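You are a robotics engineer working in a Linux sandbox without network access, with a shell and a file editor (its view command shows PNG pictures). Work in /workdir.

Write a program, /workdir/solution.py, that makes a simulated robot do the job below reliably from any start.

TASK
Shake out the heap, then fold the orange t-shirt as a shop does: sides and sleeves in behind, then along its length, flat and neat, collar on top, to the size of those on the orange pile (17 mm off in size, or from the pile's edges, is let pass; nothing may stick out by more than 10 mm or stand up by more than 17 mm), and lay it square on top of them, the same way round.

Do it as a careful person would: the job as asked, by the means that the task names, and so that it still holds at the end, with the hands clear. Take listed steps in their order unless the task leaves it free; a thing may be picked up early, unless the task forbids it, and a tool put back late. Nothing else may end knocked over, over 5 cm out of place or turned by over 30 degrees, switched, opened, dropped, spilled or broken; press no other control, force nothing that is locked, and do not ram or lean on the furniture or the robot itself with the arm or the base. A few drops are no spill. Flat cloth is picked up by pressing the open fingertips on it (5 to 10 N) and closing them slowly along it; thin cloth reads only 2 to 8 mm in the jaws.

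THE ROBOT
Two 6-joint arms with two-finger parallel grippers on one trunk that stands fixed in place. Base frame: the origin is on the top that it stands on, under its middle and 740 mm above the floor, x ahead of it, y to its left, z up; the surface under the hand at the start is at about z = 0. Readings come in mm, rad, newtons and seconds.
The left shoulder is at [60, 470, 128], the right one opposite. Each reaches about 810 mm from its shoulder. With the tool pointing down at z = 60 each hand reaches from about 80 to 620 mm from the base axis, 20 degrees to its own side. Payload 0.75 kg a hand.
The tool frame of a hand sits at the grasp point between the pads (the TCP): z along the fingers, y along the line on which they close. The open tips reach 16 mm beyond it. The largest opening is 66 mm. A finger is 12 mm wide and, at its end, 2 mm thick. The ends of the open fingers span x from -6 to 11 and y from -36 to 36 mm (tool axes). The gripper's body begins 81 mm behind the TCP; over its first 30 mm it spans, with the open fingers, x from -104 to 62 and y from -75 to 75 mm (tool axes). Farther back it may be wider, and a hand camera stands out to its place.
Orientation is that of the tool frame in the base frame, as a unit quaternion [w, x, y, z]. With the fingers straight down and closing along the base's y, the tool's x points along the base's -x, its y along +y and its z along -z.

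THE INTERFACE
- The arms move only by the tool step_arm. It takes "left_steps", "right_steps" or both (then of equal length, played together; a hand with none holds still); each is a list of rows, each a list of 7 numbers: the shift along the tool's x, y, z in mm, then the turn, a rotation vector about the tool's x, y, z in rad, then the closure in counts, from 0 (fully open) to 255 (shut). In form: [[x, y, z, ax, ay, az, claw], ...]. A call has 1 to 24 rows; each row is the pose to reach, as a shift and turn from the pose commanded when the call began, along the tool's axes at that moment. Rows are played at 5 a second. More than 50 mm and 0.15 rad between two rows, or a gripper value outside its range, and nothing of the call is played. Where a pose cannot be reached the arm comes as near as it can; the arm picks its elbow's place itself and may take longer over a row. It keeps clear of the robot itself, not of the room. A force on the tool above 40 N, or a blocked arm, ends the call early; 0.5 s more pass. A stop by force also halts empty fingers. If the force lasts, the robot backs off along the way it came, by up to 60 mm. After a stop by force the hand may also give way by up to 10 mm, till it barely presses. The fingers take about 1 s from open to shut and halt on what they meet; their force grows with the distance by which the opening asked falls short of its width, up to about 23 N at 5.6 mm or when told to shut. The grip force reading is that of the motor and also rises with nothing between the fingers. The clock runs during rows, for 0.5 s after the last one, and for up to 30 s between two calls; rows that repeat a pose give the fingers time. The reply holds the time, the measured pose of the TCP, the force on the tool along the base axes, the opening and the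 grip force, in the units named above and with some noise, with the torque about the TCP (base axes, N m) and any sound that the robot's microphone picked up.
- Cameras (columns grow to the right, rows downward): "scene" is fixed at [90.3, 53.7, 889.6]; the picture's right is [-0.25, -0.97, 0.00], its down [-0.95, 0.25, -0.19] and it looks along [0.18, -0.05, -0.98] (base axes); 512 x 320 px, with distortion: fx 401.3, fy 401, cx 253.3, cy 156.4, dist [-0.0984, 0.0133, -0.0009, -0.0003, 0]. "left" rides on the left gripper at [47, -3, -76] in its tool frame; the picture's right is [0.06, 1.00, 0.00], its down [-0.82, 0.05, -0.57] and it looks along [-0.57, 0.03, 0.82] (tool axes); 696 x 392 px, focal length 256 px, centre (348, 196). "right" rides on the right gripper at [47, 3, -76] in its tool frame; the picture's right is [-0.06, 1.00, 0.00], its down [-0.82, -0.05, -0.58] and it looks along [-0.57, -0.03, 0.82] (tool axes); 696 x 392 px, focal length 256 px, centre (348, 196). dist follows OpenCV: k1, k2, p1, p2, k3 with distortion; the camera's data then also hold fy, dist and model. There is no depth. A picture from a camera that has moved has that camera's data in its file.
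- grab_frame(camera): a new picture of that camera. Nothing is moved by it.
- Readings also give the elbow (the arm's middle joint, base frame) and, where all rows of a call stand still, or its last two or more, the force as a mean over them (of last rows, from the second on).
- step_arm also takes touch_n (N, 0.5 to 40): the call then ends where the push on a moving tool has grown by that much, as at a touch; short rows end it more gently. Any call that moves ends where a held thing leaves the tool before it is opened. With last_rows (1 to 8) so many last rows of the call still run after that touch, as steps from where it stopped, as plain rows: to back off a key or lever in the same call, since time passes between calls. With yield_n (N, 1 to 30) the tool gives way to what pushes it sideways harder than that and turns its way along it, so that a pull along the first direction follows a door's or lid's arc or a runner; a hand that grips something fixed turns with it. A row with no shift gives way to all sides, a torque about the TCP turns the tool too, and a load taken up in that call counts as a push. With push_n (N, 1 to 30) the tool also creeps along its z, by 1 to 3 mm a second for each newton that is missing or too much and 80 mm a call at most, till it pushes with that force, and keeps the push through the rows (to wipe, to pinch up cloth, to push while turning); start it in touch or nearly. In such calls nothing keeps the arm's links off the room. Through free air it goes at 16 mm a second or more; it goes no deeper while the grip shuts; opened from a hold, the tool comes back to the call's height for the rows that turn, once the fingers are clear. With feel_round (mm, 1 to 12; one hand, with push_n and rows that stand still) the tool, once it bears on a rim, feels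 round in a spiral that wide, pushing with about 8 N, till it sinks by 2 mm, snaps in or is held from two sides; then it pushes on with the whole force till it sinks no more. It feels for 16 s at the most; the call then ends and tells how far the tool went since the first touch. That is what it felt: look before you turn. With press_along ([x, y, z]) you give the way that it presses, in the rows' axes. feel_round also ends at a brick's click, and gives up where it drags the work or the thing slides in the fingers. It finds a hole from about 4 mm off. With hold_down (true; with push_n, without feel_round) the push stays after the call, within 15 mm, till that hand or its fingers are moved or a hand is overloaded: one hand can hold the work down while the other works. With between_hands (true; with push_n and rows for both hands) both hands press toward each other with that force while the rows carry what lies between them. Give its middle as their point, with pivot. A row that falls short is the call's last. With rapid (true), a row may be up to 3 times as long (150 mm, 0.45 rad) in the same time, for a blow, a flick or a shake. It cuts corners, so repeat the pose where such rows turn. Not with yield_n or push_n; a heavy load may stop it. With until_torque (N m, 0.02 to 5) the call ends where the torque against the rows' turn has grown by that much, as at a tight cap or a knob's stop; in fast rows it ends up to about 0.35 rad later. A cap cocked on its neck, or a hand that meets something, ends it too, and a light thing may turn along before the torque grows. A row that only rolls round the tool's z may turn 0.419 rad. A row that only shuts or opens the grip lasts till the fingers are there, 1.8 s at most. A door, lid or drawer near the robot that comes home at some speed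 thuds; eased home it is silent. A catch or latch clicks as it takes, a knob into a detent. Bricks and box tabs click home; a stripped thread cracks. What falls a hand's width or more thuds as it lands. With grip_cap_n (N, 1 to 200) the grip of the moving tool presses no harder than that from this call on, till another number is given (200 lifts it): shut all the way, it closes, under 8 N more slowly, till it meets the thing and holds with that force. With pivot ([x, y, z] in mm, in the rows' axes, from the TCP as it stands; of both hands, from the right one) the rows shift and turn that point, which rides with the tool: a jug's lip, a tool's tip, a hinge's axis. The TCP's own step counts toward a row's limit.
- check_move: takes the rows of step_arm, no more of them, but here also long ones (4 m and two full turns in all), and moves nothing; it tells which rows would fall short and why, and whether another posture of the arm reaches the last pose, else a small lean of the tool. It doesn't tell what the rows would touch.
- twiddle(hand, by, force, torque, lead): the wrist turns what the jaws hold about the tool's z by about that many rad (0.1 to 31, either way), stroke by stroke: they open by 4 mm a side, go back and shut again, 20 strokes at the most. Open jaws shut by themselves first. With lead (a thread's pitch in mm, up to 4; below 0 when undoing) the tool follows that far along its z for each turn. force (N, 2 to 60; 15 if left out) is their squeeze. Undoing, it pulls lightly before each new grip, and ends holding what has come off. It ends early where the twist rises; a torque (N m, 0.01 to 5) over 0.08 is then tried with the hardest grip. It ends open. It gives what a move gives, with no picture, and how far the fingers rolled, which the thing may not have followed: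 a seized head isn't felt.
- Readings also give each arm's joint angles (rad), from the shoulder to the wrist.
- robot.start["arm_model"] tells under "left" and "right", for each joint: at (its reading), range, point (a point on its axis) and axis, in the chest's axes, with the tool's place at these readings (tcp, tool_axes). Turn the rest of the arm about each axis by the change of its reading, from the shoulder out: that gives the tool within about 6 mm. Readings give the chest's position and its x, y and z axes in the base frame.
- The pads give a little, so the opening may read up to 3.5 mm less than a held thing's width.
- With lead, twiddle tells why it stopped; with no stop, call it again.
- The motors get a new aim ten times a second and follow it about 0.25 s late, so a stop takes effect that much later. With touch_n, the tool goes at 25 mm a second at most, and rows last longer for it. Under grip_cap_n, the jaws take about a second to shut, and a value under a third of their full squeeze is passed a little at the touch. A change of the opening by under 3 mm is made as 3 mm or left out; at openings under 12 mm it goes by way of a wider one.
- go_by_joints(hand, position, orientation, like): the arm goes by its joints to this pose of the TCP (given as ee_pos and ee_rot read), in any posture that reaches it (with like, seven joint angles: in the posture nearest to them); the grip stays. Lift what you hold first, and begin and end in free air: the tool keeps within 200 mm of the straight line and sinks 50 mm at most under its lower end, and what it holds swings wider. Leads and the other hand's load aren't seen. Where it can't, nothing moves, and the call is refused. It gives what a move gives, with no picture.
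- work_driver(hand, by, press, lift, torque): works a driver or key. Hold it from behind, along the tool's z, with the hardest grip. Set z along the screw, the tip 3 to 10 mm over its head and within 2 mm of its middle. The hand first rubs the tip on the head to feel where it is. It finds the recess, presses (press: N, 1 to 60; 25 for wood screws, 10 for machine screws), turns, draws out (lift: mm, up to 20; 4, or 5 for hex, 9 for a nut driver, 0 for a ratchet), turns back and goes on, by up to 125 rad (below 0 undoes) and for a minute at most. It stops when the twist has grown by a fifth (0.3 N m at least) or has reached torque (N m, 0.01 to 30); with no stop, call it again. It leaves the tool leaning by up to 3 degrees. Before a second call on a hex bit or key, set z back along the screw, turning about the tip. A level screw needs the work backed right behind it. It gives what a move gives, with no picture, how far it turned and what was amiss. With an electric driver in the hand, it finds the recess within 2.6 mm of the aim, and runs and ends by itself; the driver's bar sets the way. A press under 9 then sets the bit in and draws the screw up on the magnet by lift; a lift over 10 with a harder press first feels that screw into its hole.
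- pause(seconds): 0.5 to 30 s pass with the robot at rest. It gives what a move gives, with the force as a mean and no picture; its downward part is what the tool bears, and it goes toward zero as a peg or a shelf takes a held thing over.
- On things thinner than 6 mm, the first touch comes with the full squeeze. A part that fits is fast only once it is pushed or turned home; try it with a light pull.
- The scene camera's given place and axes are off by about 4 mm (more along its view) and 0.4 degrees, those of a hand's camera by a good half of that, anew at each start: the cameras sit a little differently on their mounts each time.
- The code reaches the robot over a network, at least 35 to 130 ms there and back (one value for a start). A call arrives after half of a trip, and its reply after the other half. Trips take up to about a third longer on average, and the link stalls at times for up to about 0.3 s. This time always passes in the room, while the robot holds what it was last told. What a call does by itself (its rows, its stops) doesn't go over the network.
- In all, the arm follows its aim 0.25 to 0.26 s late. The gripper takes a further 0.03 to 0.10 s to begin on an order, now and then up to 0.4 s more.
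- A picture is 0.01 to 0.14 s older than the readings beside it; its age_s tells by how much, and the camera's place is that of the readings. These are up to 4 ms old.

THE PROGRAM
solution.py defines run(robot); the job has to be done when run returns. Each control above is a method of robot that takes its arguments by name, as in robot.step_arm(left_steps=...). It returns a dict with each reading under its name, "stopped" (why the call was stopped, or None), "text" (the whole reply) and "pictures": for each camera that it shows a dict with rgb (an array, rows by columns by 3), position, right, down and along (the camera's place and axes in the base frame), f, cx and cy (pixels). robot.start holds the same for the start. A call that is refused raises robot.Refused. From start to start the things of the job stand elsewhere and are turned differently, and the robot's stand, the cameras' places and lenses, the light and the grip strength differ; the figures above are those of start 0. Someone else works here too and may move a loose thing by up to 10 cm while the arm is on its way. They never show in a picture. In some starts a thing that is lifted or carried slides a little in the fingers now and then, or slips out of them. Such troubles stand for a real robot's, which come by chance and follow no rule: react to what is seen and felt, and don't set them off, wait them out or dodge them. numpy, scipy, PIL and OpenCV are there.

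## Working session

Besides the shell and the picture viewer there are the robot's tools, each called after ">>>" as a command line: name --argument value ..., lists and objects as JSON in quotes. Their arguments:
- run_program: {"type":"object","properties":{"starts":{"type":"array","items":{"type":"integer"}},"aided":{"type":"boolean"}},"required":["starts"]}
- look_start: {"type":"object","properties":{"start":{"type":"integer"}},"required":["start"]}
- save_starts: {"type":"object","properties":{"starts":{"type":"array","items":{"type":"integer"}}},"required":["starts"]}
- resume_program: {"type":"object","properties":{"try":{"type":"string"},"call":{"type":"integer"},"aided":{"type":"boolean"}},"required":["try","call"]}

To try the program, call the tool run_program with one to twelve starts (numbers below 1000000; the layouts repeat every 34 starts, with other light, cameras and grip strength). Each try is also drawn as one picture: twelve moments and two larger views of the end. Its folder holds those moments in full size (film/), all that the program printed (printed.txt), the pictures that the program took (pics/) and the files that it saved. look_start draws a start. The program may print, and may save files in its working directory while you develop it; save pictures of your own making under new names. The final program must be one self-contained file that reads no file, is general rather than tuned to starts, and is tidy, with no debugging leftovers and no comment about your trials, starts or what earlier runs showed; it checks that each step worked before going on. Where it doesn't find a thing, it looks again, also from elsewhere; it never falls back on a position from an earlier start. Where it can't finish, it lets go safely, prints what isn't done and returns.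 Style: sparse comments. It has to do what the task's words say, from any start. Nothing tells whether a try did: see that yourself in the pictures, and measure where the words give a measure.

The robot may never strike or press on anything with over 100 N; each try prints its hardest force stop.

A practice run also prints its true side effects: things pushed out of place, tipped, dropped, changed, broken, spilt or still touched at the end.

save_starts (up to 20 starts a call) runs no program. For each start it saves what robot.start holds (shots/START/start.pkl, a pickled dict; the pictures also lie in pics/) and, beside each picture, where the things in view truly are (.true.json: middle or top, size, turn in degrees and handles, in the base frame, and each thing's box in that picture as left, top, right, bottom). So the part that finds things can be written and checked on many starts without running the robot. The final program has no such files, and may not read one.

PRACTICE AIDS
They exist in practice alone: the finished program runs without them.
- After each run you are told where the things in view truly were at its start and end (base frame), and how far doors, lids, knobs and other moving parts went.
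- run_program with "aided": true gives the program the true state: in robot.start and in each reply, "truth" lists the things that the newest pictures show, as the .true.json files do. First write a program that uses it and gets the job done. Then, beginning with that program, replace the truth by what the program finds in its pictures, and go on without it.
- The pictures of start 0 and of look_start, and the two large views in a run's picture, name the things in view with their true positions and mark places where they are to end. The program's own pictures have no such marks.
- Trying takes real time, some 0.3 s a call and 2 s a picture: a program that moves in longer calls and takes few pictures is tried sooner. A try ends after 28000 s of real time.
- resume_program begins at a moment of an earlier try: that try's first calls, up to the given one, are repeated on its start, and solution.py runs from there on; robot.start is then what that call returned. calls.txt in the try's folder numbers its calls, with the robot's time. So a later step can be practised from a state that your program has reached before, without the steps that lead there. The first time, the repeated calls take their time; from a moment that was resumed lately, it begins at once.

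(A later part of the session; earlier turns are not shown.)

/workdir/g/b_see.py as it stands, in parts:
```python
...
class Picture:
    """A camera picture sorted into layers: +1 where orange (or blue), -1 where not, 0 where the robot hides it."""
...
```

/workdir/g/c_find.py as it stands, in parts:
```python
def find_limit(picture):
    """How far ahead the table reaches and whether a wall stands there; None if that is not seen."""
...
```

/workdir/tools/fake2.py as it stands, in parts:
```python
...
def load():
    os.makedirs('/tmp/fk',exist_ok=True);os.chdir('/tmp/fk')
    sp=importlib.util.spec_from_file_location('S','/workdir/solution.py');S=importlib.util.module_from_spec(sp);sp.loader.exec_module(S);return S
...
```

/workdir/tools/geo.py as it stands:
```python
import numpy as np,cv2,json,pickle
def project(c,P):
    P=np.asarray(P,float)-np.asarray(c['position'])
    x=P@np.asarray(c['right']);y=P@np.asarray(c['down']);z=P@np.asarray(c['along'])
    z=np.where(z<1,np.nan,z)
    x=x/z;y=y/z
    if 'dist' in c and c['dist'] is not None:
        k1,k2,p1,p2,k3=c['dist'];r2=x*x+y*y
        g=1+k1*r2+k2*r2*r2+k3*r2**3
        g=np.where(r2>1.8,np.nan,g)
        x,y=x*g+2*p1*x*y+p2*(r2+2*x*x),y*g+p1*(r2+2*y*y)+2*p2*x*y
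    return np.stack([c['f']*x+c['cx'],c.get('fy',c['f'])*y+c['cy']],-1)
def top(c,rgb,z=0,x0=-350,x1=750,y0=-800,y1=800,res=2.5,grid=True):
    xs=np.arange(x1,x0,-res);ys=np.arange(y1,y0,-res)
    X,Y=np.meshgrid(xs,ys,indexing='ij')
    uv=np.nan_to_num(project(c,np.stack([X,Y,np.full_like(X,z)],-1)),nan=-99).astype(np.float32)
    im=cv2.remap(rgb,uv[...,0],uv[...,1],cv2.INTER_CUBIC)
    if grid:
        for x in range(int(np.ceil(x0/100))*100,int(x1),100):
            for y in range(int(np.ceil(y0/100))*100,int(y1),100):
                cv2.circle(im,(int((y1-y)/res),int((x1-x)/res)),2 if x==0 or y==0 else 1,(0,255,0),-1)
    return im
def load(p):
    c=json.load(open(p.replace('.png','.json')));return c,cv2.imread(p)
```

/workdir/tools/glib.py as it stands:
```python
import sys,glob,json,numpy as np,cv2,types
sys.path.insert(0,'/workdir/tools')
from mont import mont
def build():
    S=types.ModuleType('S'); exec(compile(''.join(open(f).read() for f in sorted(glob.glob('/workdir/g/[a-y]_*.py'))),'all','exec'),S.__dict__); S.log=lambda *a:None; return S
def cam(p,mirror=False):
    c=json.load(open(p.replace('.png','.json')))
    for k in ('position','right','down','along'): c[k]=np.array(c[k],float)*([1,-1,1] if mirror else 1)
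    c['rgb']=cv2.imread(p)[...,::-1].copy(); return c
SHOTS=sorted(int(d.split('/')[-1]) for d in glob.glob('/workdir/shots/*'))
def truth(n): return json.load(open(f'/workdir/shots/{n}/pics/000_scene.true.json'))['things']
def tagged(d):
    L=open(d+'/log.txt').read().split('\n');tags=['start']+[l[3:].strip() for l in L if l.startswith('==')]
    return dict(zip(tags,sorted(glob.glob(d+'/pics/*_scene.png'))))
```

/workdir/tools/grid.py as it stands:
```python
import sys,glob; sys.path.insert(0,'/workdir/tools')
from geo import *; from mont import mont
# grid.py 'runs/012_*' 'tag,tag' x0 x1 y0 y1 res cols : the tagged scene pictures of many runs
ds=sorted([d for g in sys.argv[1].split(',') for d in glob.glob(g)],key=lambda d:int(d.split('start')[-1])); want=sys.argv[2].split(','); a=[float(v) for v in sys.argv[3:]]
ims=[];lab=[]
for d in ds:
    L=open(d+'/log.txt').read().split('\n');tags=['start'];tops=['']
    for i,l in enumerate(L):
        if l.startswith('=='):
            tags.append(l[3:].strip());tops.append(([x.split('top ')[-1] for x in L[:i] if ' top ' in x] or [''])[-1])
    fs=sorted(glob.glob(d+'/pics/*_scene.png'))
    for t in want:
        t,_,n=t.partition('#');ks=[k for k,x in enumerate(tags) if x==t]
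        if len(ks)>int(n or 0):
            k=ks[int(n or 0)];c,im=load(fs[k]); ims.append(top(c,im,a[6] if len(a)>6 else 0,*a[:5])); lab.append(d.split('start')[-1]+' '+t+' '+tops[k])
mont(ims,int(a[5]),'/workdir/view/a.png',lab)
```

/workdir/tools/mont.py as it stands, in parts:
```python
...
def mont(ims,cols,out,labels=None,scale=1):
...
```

```bash
cd /workdir; grep -v "truth\|resync" runs/013_start60/log.txt | cut -c1-230 | head -150; ls runs/013_start60; cat shots/0/pics/000_scene.true.json | head -80
```

```text
60 width 45 short 18 stack (0.3, 62, 8, 0) end lean 0.75 lay 1.0
[t=4.2 r=7] 18r  | l [251,279,43] e[3,-3,5] op 44.9 F[1,0,4] | r [309,63,43] e[5,-1,3] op 44.9 F[1,1,3]
[t=8.0 r=118] 15r {'push_n': 5} | l [246,285,29] e[5,-6,-9] op 2.6 F[-3,2,9] | r [305,61,29] e[5,7,-17] op 6.4 F[-4,-10,8]
[t=9.1 r=146] 2r  | l [250,281,85] e[-2,3,-3] op 2.6 F[0,-1,-6] | r [303,69,85] e[2,-5,-28] op 6.1 F[0,1,-5]
[t=11.8 r=226] 11r  | l [217,244,423] e[-2,2,2] op 2.6 F[-2,2,-8] | r [380,-206,422] e[6,9,-11] op 6.1 F[1,2,-4]
[t=13.5 r=267] 5r {'rapid': True} | l [217,244,423] e[-4,1,4] op 2.6 F[-2,2,-8] | r [380,-206,422] e[0,4,2] op 6.1 F[-8,-2,-9]
[t=16.5 r=348] 12r  | l [365,262,173] e[-6,-1,2] op 2.6 F[-5,2,-2] | r [529,-187,173] e[0,1,3] op 6.1 F[-12,-3,-4]
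[t=19.2 r=423] 11r  | r [380,-250,256] e[4,3,-9] op 66.1 F[4,2,-2]
== S1 dropped
[t=22.1 r=487] 11r  | r [227,-2,216] e[2,-2,-1] op 66.1 F[-3,-9,-5]
[t=23.8 r=526] 6r  | r [230,70,43] e[4,-1,2] op 44.1 F[1,1,3]
    align right [ 2. -4.] rim 1.0
[t=28.1 r=625] 17r {'push_n': 5,'press_along': [-1.02509466518353e-16,-0.1494381324735992,0.9887710779360425]} | r [229,67,29] e[4,1,-18] op 3.5 F[0,1,8]
[t=29.5 r=669] 2r  | r [229,67,56] e[1,-6,-25] op 2.6 F[1,1,-5]
SCOOP right (0.15, 44, 10, 0) op 2.6 in 13 side 1
[t=33.1 r=767] 15r  | l [339,218,433] e[-2,1,2] op 2.6 F[-7,2,-11] | r [339,-105,511] e[-3,2,0] op 2.6 F[-5,-4,-8]
[t=36.3 r=849] 10r {'rapid': True} | l [339,218,433] e[0,1,3] op 2.6 F[-7,4,-11] | r [339,-105,511] e[4,1,2] op 2.6 F[-8,-4,-9]
[t=41.7 r=967] 24r  | l [237,256,195] e[3,-1,4] op 2.6 F[4,-5,3] | r [302,-54,174] e[5,0,-10] op 2.6 F[6,6,1]
[t=43.6 r=1018] 7r  | l [85,245,30] e[4,-1,9] op 2.6 F[0,-1,4] | r [177,-52,28] e[5,0,5] op 2.6 F[0,1,3]
[t=45.6 r=1053] 7r  | l [63,289,130] e[2,3,-3] op 25.8 F[1,-2,-4] | r [177,-98,130] e[-1,-3,-10] op 26.4 F[-1,0,-4]
[t=48.3 r=1058] 11r  | l [330,640,260] e[-3,-2,1] op 66.1 F[-5,-4,-5] | r [330,-440,260] e[-1,4,4] op 65.8 F[-4,0,-5]
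== flat
N [379. 338.] from side 110 n [ 0.03 -1.  ] a [390. -83.]
[t=51.4 r=1066] 12r  | l [414,307,40] e[2,0,11] op 43.8 F[2,0,3] | r [393,-73,40] e[5,-3,7] op 44.4 F[1,1,2]
    align right [-2. -6.] rim 0.3
    align left [-2.  0.] rim -3.9
[t=55.9 r=1165] 17r {'push_n': 5} | l [409,312,29] e[3,-3,-10] op 5.8 F[0,1,9] | r [385,-73,29] e[4,1,-14] op 5.8 F[-3,-2,7]
[t=57.4 r=1202] 2r  | l [410,310,56] e[-4,1,-10] op 3.5 F[-1,0,-6] | r [385,-70,56] e[-1,-5,-19] op 5.2 F[1,1,-5]
PINCH right 45 op 5.2
PINCH left 45 op 3.5
    stretch 385 378 0.8
[t=58.2 r=1224] 1r  | l [410,315,56] e[-3,-2,-8] op 3.5 F[5,-2,-3] | r [384,-75,56] e[0,-3,-15] op 5.2 F[7,8,0]
    stretch 389 388 5.2
[t=60.4 r=1280] 8r  | l [398,299,415] e[-3,1,2] op 3.5 F[-8,2,-9] | r [396,-104,412] e[1,4,-7] op 4.9 F[-3,-2,-4]
[t=62.0 r=1325] 5r {'rapid': True} | l [398,299,415] e[-4,2,-1] op 3.5 F[-8,1,-10] | r [396,-104,412] e[-3,0,3] op 3.2 F[-7,-6,-9]
[t=66.3 r=1445] 18r  | l [250,320,41] e[3,0,6] op 3.2 F[1,1,4] | r [246,-75,39] e[8,-4,5] op 3.2 F[1,1,3]
[t=67.3 r=1471] 2r  | l [231,320,18] e[4,0,6] op 3.5 F[2,1,7] | r [223,-71,17] e[8,-3,6] op 3.2 F[0,1,4]
== laid over
[t=69.4 r=1517] 7r  | l [234,370,119] e[-3,0,-4] op 34.2 F[0,-2,-5] | r [229,-121,120] e[0,-4,-12] op 34.2 F[0,0,-5]
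[t=72.2 r=1523] 11r  | l [330,640,260] e[-2,-2,-3] op 66.1 F[-5,-4,-6] | r [330,-440,260] e[-3,0,2] op 65.8 F[-4,0,-4]
== fold 1
fold edge (array([229.125, 120.   ]), array([-0.99972545,  0.02343107]), np.float64(0.5)) S 316 H 246
[t=75.6 r=1531] 14r  | l [534,220,43] e[2,1,8] op 43.8 F[3,-1,3] | r [459,-74,43] e[4,-4,6] op 44.4 F[1,0,4]
    align right [-4. -6.] rim 0.2
    align left [-4.  4.] rim -1.5
[t=80.0 r=1628] 17r {'push_n': 5} | l [533,222,29] e[0,0,-10] op 4.6 F[-6,3,6] | r [456,-71,29] e[2,1,-14] op 2.9 F[-3,-3,6]
[t=81.3 r=1664] 1r  | l [530,223,41] e[0,1,-5] op 2.3 F[-8,4,-4] | r [452,-67,41] e[1,-7,-12] op 2.9 F[-3,-3,-3]
SCOOP right (0.15, 44, 10, 0) op 2.9 in 11 side -3
SCOOP left (0.15, 44, 10, 0) op 2.3 in 12 side 2
[t=84.2 r=1761] 10r  | l [290,230,58] e[4,3,2] op 2.3 F[3,-4,0] | r [352,-66,46] e[3,-8,-10] op 2.6 F[4,7,-2]
[t=85.1 r=1789] 2r  | l [283,227,34] e[5,2,10] op 2.3 F[0,0,4] | r [348,-58,36] e[2,-10,1] op 2.6 F[-3,-5,0]
== flap over
[t=87.5 r=1845] 7r  | l [240,228,137] e[1,5,-3] op 32.2 F[0,0,-4] | r [305,-57,139] e[4,-5,-13] op 32.5 F[0,-1,-5]
[t=90.3 r=1850] 11r  | l [330,640,260] e[1,1,2] op 66.1 F[-5,-3,-5] | r [330,-440,260] e[1,-1,4] op 65.8 F[-4,0,-4]
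== fold 2
strip width -150 177
strip width 0 184
strip width 150 176
strip length 430
[t=95.2 r=1861] 21r  | l [202,-25,205] e[0,2,3] op 66.1 F[-1,13,-5] | r [429,-151,205] e[2,-6,4] op 65.8 F[-11,-7,-5]
[t=97.0 r=1866] 6r  | l [239,-68,42] e[0,1,8] op 47.8 F[1,-4,3] | r [386,-80,42] e[5,-6,9] op 47.3 F[1,1,2]
    align left [-8. 10.] rim -1.5
    align right [-2. -6.] rim 1.5
[t=101.3 r=1986] 17r {'push_n': 5} | l [230,-66,28] e[8,1,-7] op 6.7 F[-1,4,7] | r [388,-75,28] e[-1,-2,-13] op 8.4 F[-3,-3,8]
[t=102.6 r=2025] 1r  | l [235,-64,45] e[0,6,-13] op 4.9 F[0,5,-3] | r [381,-72,45] e[1,-8,-20] op 7.0 F[0,-1,-3]
SCOOP left (0.1, 48, 9, 0) op 4.9 in 14 side -3
SCOOP right (0.1, 48, 9, 0) op 7.0 in 17 side 1
[t=104.6 r=2099] 7r  | l [229,-166,162] e[2,6,-1] op 4.6 F[-1,15,-4] | r [387,-190,165] e[2,-1,-10] op 6.7 F[7,6,1]
== dragged
collar moved -187 29
[t=107.8 r=2214] 12r  | l [239,102,77] e[-1,0,-2] op 4.3 F[4,-7,-1] | r [387,76,79] e[2,-7,-3] op 6.7 F[-8,-12,-2]
[t=108.7 r=2251] 2r  | l [241,105,48] e[-1,1,8] op 4.3 F[-1,2,2] | r [386,87,49] e[2,-7,-2] op 6.7 F[-6,-10,1]
== hem over
[t=110.9 r=2322] 7r  | l [242,143,150] e[-3,3,-7] op 33.6 F[1,-1,-5] | r [384,130,147] e[4,-4,-31] op 33.9 F[8,14,1]
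[t=116.3 r=2334] 24r  | l [323,622,259] e[-4,0,1] op 66.1 F[-5,-3,-5] | r [335,-419,259] e[5,-1,-2] op 65.8 F[6,2,2]
[t=117.0 r=2337] 1r  | l [330,640,260] e[-4,0,1] op 66.1 F[-4,-4,-6] | r [330,-440,260] e[7,-2,-2] op 65.8 F[7,1,3]
== stack
[t=120.7 r=2345] 15r  | r [-100,-263,97] e[5,-4,0] op 65.8 F[0,1,3]
pile [  33. -202.] [ 0.9945219  -0.10452846] off [0. 0.] None None
[t=122.1 r=2350] 4r  | r [0,-199,216] e[1,-5,-12] op 65.8 F[0,2,-4]
stack 194 216
[t=125.3 r=2357] 13r  | r [430,-77,75] e[2,-4,5] op 65.8 F[1,0,3]
    corner offset [-8. -6.]
[t=127.2 r=2362] 6r  | r [328,-54,48] e[7,-4,5] op 61.8 F[1,0,2]
    align right [-6. -4.] rim -0.5
[t=131.7 r=2484] 17r {'push_n': 5,'press_along': [-9.555494098820077e-17,-0.2955202066613395,0.9553364891256059]} | r [325,-48,28] e[5,0,-16] op 4.6 F[-2,-1,10]
[t=132.7 r=2517] 2r  | r [325,-48,60] e[1,-7,-21] op 4.1 F[-1,0,-4]
SCOOP right (0.3, 62, 8, 0) op 4.1 in 26 side -1
[t=135.2 r=2628] 9r  | r [312,95,311] e[6,3,-28] op 4.1 F[6,15,4]
== stack hung
[t=138.6 r=2730] 14r  | r [157,-214,281] e[4,-2,-4] op 3.5 F[4,6,4]
[t=141.1 r=2838] 9r  | r [-59,-192,90] e[8,-6,-4] op 3.5 F[6,-4,0]
[t=142.0 r=2874] 2r  | r [-74,-185,77] e[9,-5,-3] op 3.5 F[5,-4,1]
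== on pile
[t=144.1 r=2926] 7r  | r [-129,-179,184] e[2,-3,-20] op 39.7 F[0,1,-4]
[t=145.9 r=2930] 6r  | r [13,-197,316] e[-1,1,-11] op 65.8 F[0,0,-3]
[t=146.9 r=2934] 2r  | r [73,-203,316] e[1,3,-6] op 65.8 F[0,7,3]
[t=149.5 r=2940] 10r  | l [330,640,260] e[-3,2,2] op 66.1 F[-1,-1,-1] | r [330,-440,260] e[-2,-3,3] op 65.8 F[-4,-1,-2]
== end
calls.txt
data.jsonl
film
film.png
log.txt
pics
printed.txt
solution.py
{"time_s": 0.0, "things": [{"name": "orange t-shirt", "centre": [296.0, 54.0, 32.0], "corners": [[183.0, 58.0, 4.0], [388.0, -34.0, 9.0], [405.0, 55.0, 2.0], [190.0, 115.0, 3.0]], "top_z": 111.0, "own_corners": [[225.0, 17.0, 1.0], [288.0, 54.0, 1.0], [382.0, -17.0, 1.0], [214.0, 101.0, 1.0]], "lies_open": 0.21, "neck": [382.0, 68.0, 5.0], "box": [190, 93, 270, 196]}, {"name": "folded orange t-shirt", "centre": [99.0, -257.0, 39.0], "size": [189.0, 229.0, 21.0], "yaw": -95.0, "tilt": 0, "foot_top_z": [29.0, 50.0], "box": [343, 141, 438, 248]}, {"name": "folded orange t-shirt", "centre": [109.0, -259.0, 18.0], "size": [189.0, 229.0, 21.0], "yaw": -98.0, "tilt": 0, "foot_top_z": [6.0, 30.0], "box": [338, 141, 398, 245]}, {"name": "shirt board", "centre": [96.0, -252.0, 4.0], "size": [230.0, 280.0, 8.0], "yaw": -97.0, "tilt": 0, "foot_top_z": [0.0, 8.0], "box": [323, 129, 446, 266]}]}
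```

```bash
cd /workdir; python3 tools/grid.py 'runs/013_start60,runs/013_start94' 'start,S1 dropped,flat,laid over,fold 1,flap over,fold 2,dragged,hem over,stack,on pile,end' -100 650 -400 450 2.6 6
```

```text
(no output)
```

View /workdir/view/a.png

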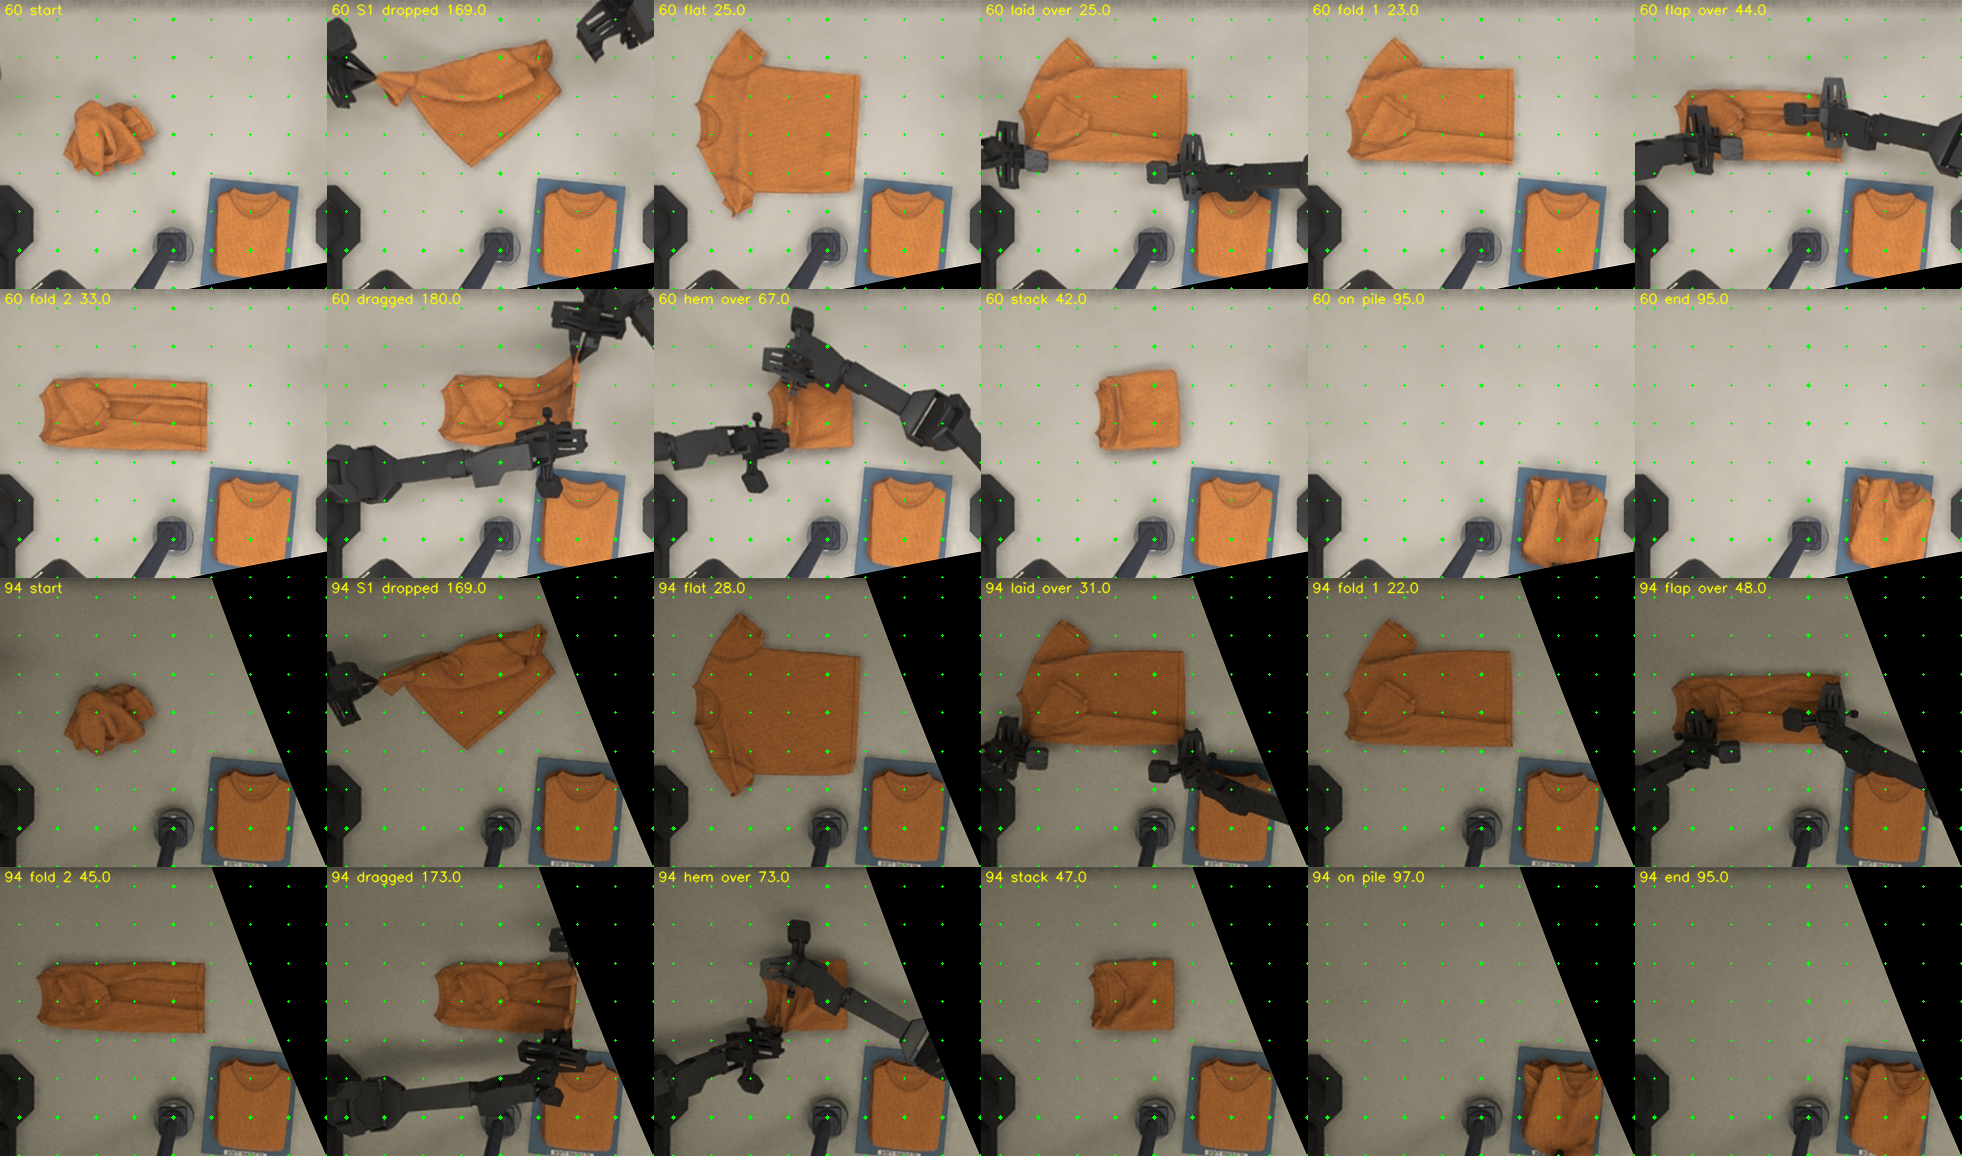

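```bash
cd /workdir; cat tools/geo.py tools/mont.py; cat > /tmp/ov.py <<'E'
import sys; sys.path.insert(0,'/workdir/tools')
from glib import *
S=build()
ims=[];lab=[]
for n in range(34):
    T=truth(n); pile=[t for t in T if t['name'].startswith('folded') and t['centre'][2]>30]
    py=pile[0]['centre'][1] if pile else 0
    c=cam(f'/workdir/shots/{n}/pics/000_scene.png',py>0)
    xs=np.arange(720,-220,-4.);ys=np.arange(560,-560,-4.)
    P=np.stack(np.meshgrid(xs,ys,indexing='ij'),-1)
    uv=S.project(c,np.concatenate([P,np.zeros(P.shape[:2]+(1,))],-1)).astype(np.float32)
    im=cv2.remap(c['rgb'][...,::-1].copy(),uv,None,cv2.INTER_LINEAR)
    for x in range(-200,701,100):
        for y in range(-500,501,100): cv2.circle(im,(int((560-y)/4),int((720-x)/4)),2 if x==0 or y==0 else 1,(0,255,0),-1)
    ims.append(im);lab.append(f"{n} {'M' if py>0 else ''}")
    if pile: print(n,'M' if py>0 else ' ',pile[0]['centre'][0],-abs(py),(-1 if py>0 else 1)*((pile[0]['yaw']+90+180)%360-180), S.find_limit(S.Picture(c)))
mont(ims,7,'/workdir/view/a.png',lab)
E
python3 /tmp/ov.py
```

```text
import numpy as np,cv2,json,pickle
def project(c,P):
    P=np.asarray(P,float)-np.asarray(c['position'])
    x=P@np.asarray(c['right']);y=P@np.asarray(c['down']);z=P@np.asarray(c['along'])
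    z=np.where(z<1,np.nan,z)
    x=x/z;y=y/z
    if 'dist' in c and c['dist'] is not None:
        k1,k2,p1,p2,k3=c['dist'];r2=x*x+y*y
        g=1+k1*r2+k2*r2*r2+k3*r2**3
        g=np.where(r2>1.8,np.nan,g)
        x,y=x*g+2*p1*x*y+p2*(r2+2*x*x),y*g+p1*(r2+2*y*y)+2*p2*x*y
    return np.stack([c['f']*x+c['cx'],c.get('fy',c['f'])*y+c['cy']],-1)
def top(c,rgb,z=0,x0=-350,x1=750,y0=-800,y1=800,res=2.5,grid=True):
    xs=np.arange(x1,x0,-res);ys=np.arange(y1,y0,-res)
    X,Y=np.meshgrid(xs,ys,indexing='ij')
    uv=np.nan_to_num(project(c,np.stack([X,Y,np.full_like(X,z)],-1)),nan=-99).astype(np.float32)
    im=cv2.remap(rgb,uv[...,0],uv[...,1],cv2.INTER_CUBIC)
    if grid:
        for x in range(int(np.ceil(x0/100))*100,int(x1),100):
            for y in range(int(np.ceil(y0/100))*100,int(y1),100):
                cv2.circle(im,(int((y1-y)/res),int((x1-x)/res)),2 if x==0 or y==0 else 1,(0,255,0),-1)
    return im
def load(p):
    c=json.load(open(p.replace('.png','.json')));return c,cv2.imread(p)
import cv2,numpy as np,sys
def mont(ims,cols,out,labels=None,scale=1):
    ims=[cv2.resize(i,None,fx=scale,fy=scale,interpolation=cv2.INTER_AREA if scale<1 else cv2.INTER_CUBIC) if scale!=1 else i.copy() for i in ims]
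    h=max(i.shape[0] for i in ims);w=max(i.shape[1] for i in ims)
    rows=(len(ims)+cols-1)//cols
    M=np.zeros((rows*h,cols*w,3),np.uint8)
    for k,i in enumerate(ims):
        if labels: cv2.putText(i,str(labels[k]),(4,14),0,0.45,(0,255,255),1,cv2.LINE_AA)
        M[k//cols*h:k//cols*h+i.shape[0],k%cols*w:k%cols*w+i.shape[1]]=i
    cv2.imwrite(out,M)
if __name__=='__main__':
    out=sys.argv[1];cols=int(sys.argv[2]);sc=float(sys.argv[3]);fs=sys.argv[4:]
    mont([cv2.imread(f) for f in fs],cols,out,['/'.join(f.split('/')[-3:]).replace('pics/','') for f in fs],sc)
0   99.0 -257.0 -5.0 (np.float64(646.0), True)
1 M 345.0 -298.0 -161.0 (np.float64(562.0), False)
3   150.0 -202.0 7.0 (np.float64(742.0), True)
4   -7.0 -217.0 17.0 (np.float64(550.0), True)
5 M 341.0 -236.0 154.0 (np.float64(552.0), False)
6 M 314.0 -333.0 -175.0 (np.float64(542.0), False)
7 M 315.0 -154.0 -173.0 (np.float64(504.0), False)
9   78.0 -217.0 -1.0 (np.float64(690.0), True)
10   120.0 -252.0 -4.0 (np.float64(742.0), True)
11   181.0 -209.0 -4.0 (np.float64(752.0), True)
12 M 321.0 -254.0 175.0 (np.float64(556.0), False)
13 M 324.0 -267.0 169.0 (np.float64(560.0), False)
14   190.0 -245.0 8.0 (np.float64(742.0), True)
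15 M 252.0 -191.0 163.0 (np.float64(514.0), False)
16   89.0 -270.0 -6.0 (np.float64(698.0), True)
17   164.0 -238.0 -26.0 (np.float64(742.0), True)
18   -3.0 -210.0 6.0 (np.float64(534.0), True)
19   6.0 -219.0 9.0 (np.float64(598.0), True)
20 M 351.0 -309.0 178.0 (np.float64(552.0), False)
21 M 309.0 -376.0 160.0 (np.float64(554.0), False)
22 M 331.0 -136.0 -167.0 (np.float64(554.0), False)
28 M 351.0 -392.0 174.0 (np.float64(548.0), False)
29   46.0 -238.0 8.0 (np.float64(606.0), True)
30 M 327.0 -384.0 -179.0 (np.float64(552.0), False)
31   199.0 -219.0 19.0 (np.float64(760.0), True)
32 M 351.0 -156.0 -155.0 (np.float64(558.0), False)
33   -23.0 -249.0 3.0 (np.float64(594.0), True)
```

View /workdir/view/a.png

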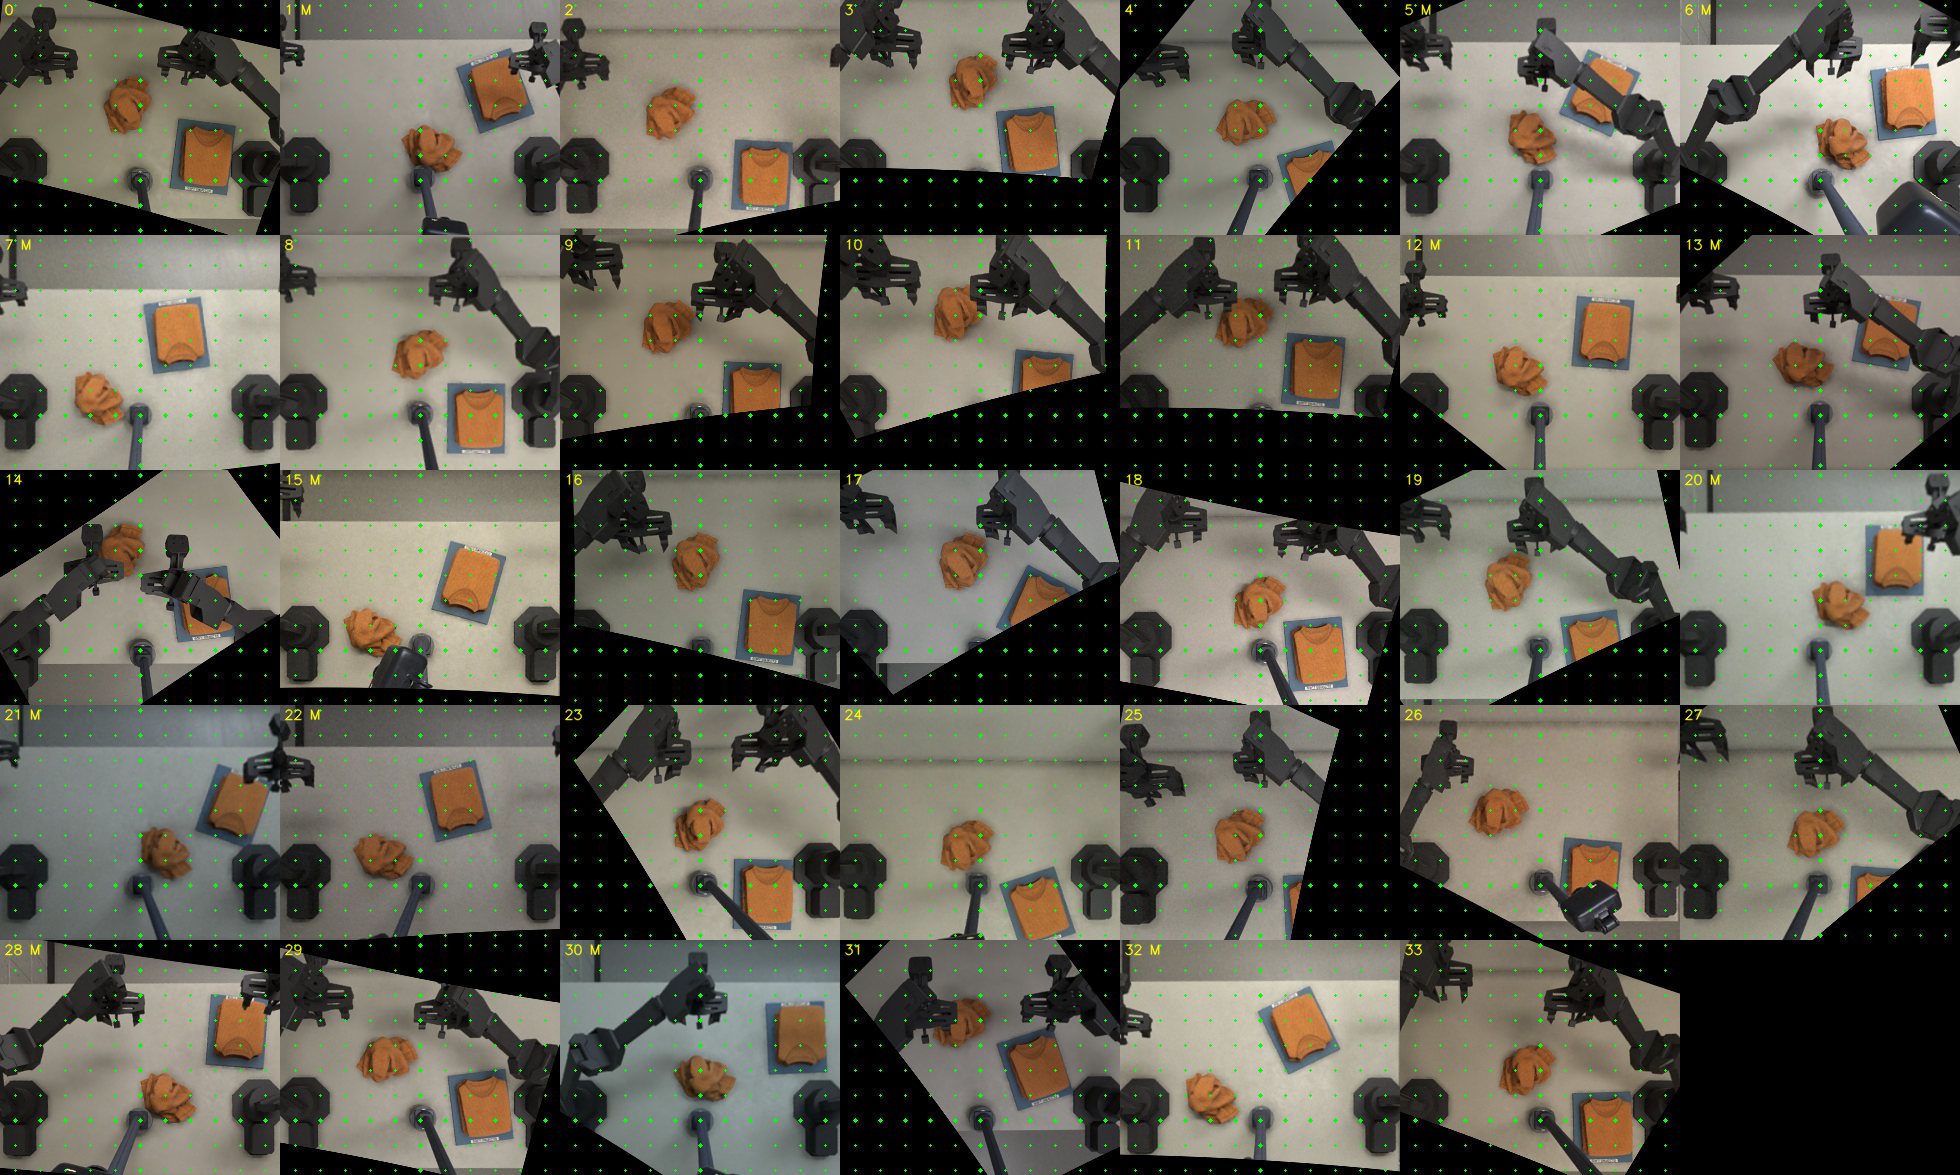

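```bash
cd /workdir; ls runs/013_start94/pics/*.png | tail -14; python3 - <<'E'
import sys,glob; sys.path.insert(0,'/workdir/tools')
from mont import *
fs=sorted(glob.glob('/workdir/runs/013_start94/pics/*_right.png'))[-8:]+sorted(glob.glob('/workdir/runs/013_start94/pics/*_left.png'))[-2:-1]
mont([cv2.imread(f) for f in fs],3,'/workdir/view/a.png',[f[-14:] for f in fs],0.8)
import pickle
s=pickle.load(open('/workdir/shots/0/start.pkl','rb'))
print([(j['range']) for j in s['arm_model']['left']['joints']] if 'joints' in s['arm_model']['left'] else s['arm_model']['left'])
E
```

```text
runs/013_start94/pics/094_scene.png
runs/013_start94/pics/096_left.png
runs/013_start94/pics/100_right.png
runs/013_start94/pics/102_right.png
runs/013_start94/pics/105_right.png
runs/013_start94/pics/107_right.png
runs/013_start94/pics/111_right.png
runs/013_start94/pics/113_scene.png
runs/013_start94/pics/115_left.png
runs/013_start94/pics/118_scene.png
runs/013_start94/pics/119_right.png
runs/013_start94/pics/122_right.png
runs/013_start94/pics/124_right.png
runs/013_start94/pics/126_scene.png
{'at': [0.66794, -0.03979, 0.0, 1.5708, 0.0, 1.62124, 0.66724], 'range': [[-3.05433, 3.05433], [-1.81514, 1.22173], [0.0, 0.0], [0.03491, 3.10669], [-3.05433, 3.05433], [-1.8326, 2.19911], [-3.05433, 3.05433]], 'point': [[60.0, 470.0, -48.0], [60.0, 470.0, 0.0], [60.0, 470.0, 0.0], [97.4, 440.5, 302.2], [254.3, 316.7, 310.1], [332.7, 254.9, 314.1], [331.8, 255.6, 209.3]], 'axis': [[0.0, 0.0, -1.0], [0.6194, 0.7851, 0.0], [0.0, 0.0, 0.0], [0.6194, 0.7851, 0.0], [-0.7845, 0.6189, -0.0397], [0.6194, 0.7851, 0.0001], [0.0083, -0.0067, 0.9999]], 'slides': [False, False, False, False, False, False, False], 'tcp': [331.1, 256.2, 114.3], 'tool_axes': [[-1.0, -0.0001, 0.0075], [-0.0001, 1.0, 0.0067], [-0.0075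, 0.0067, -0.9999]]}
```

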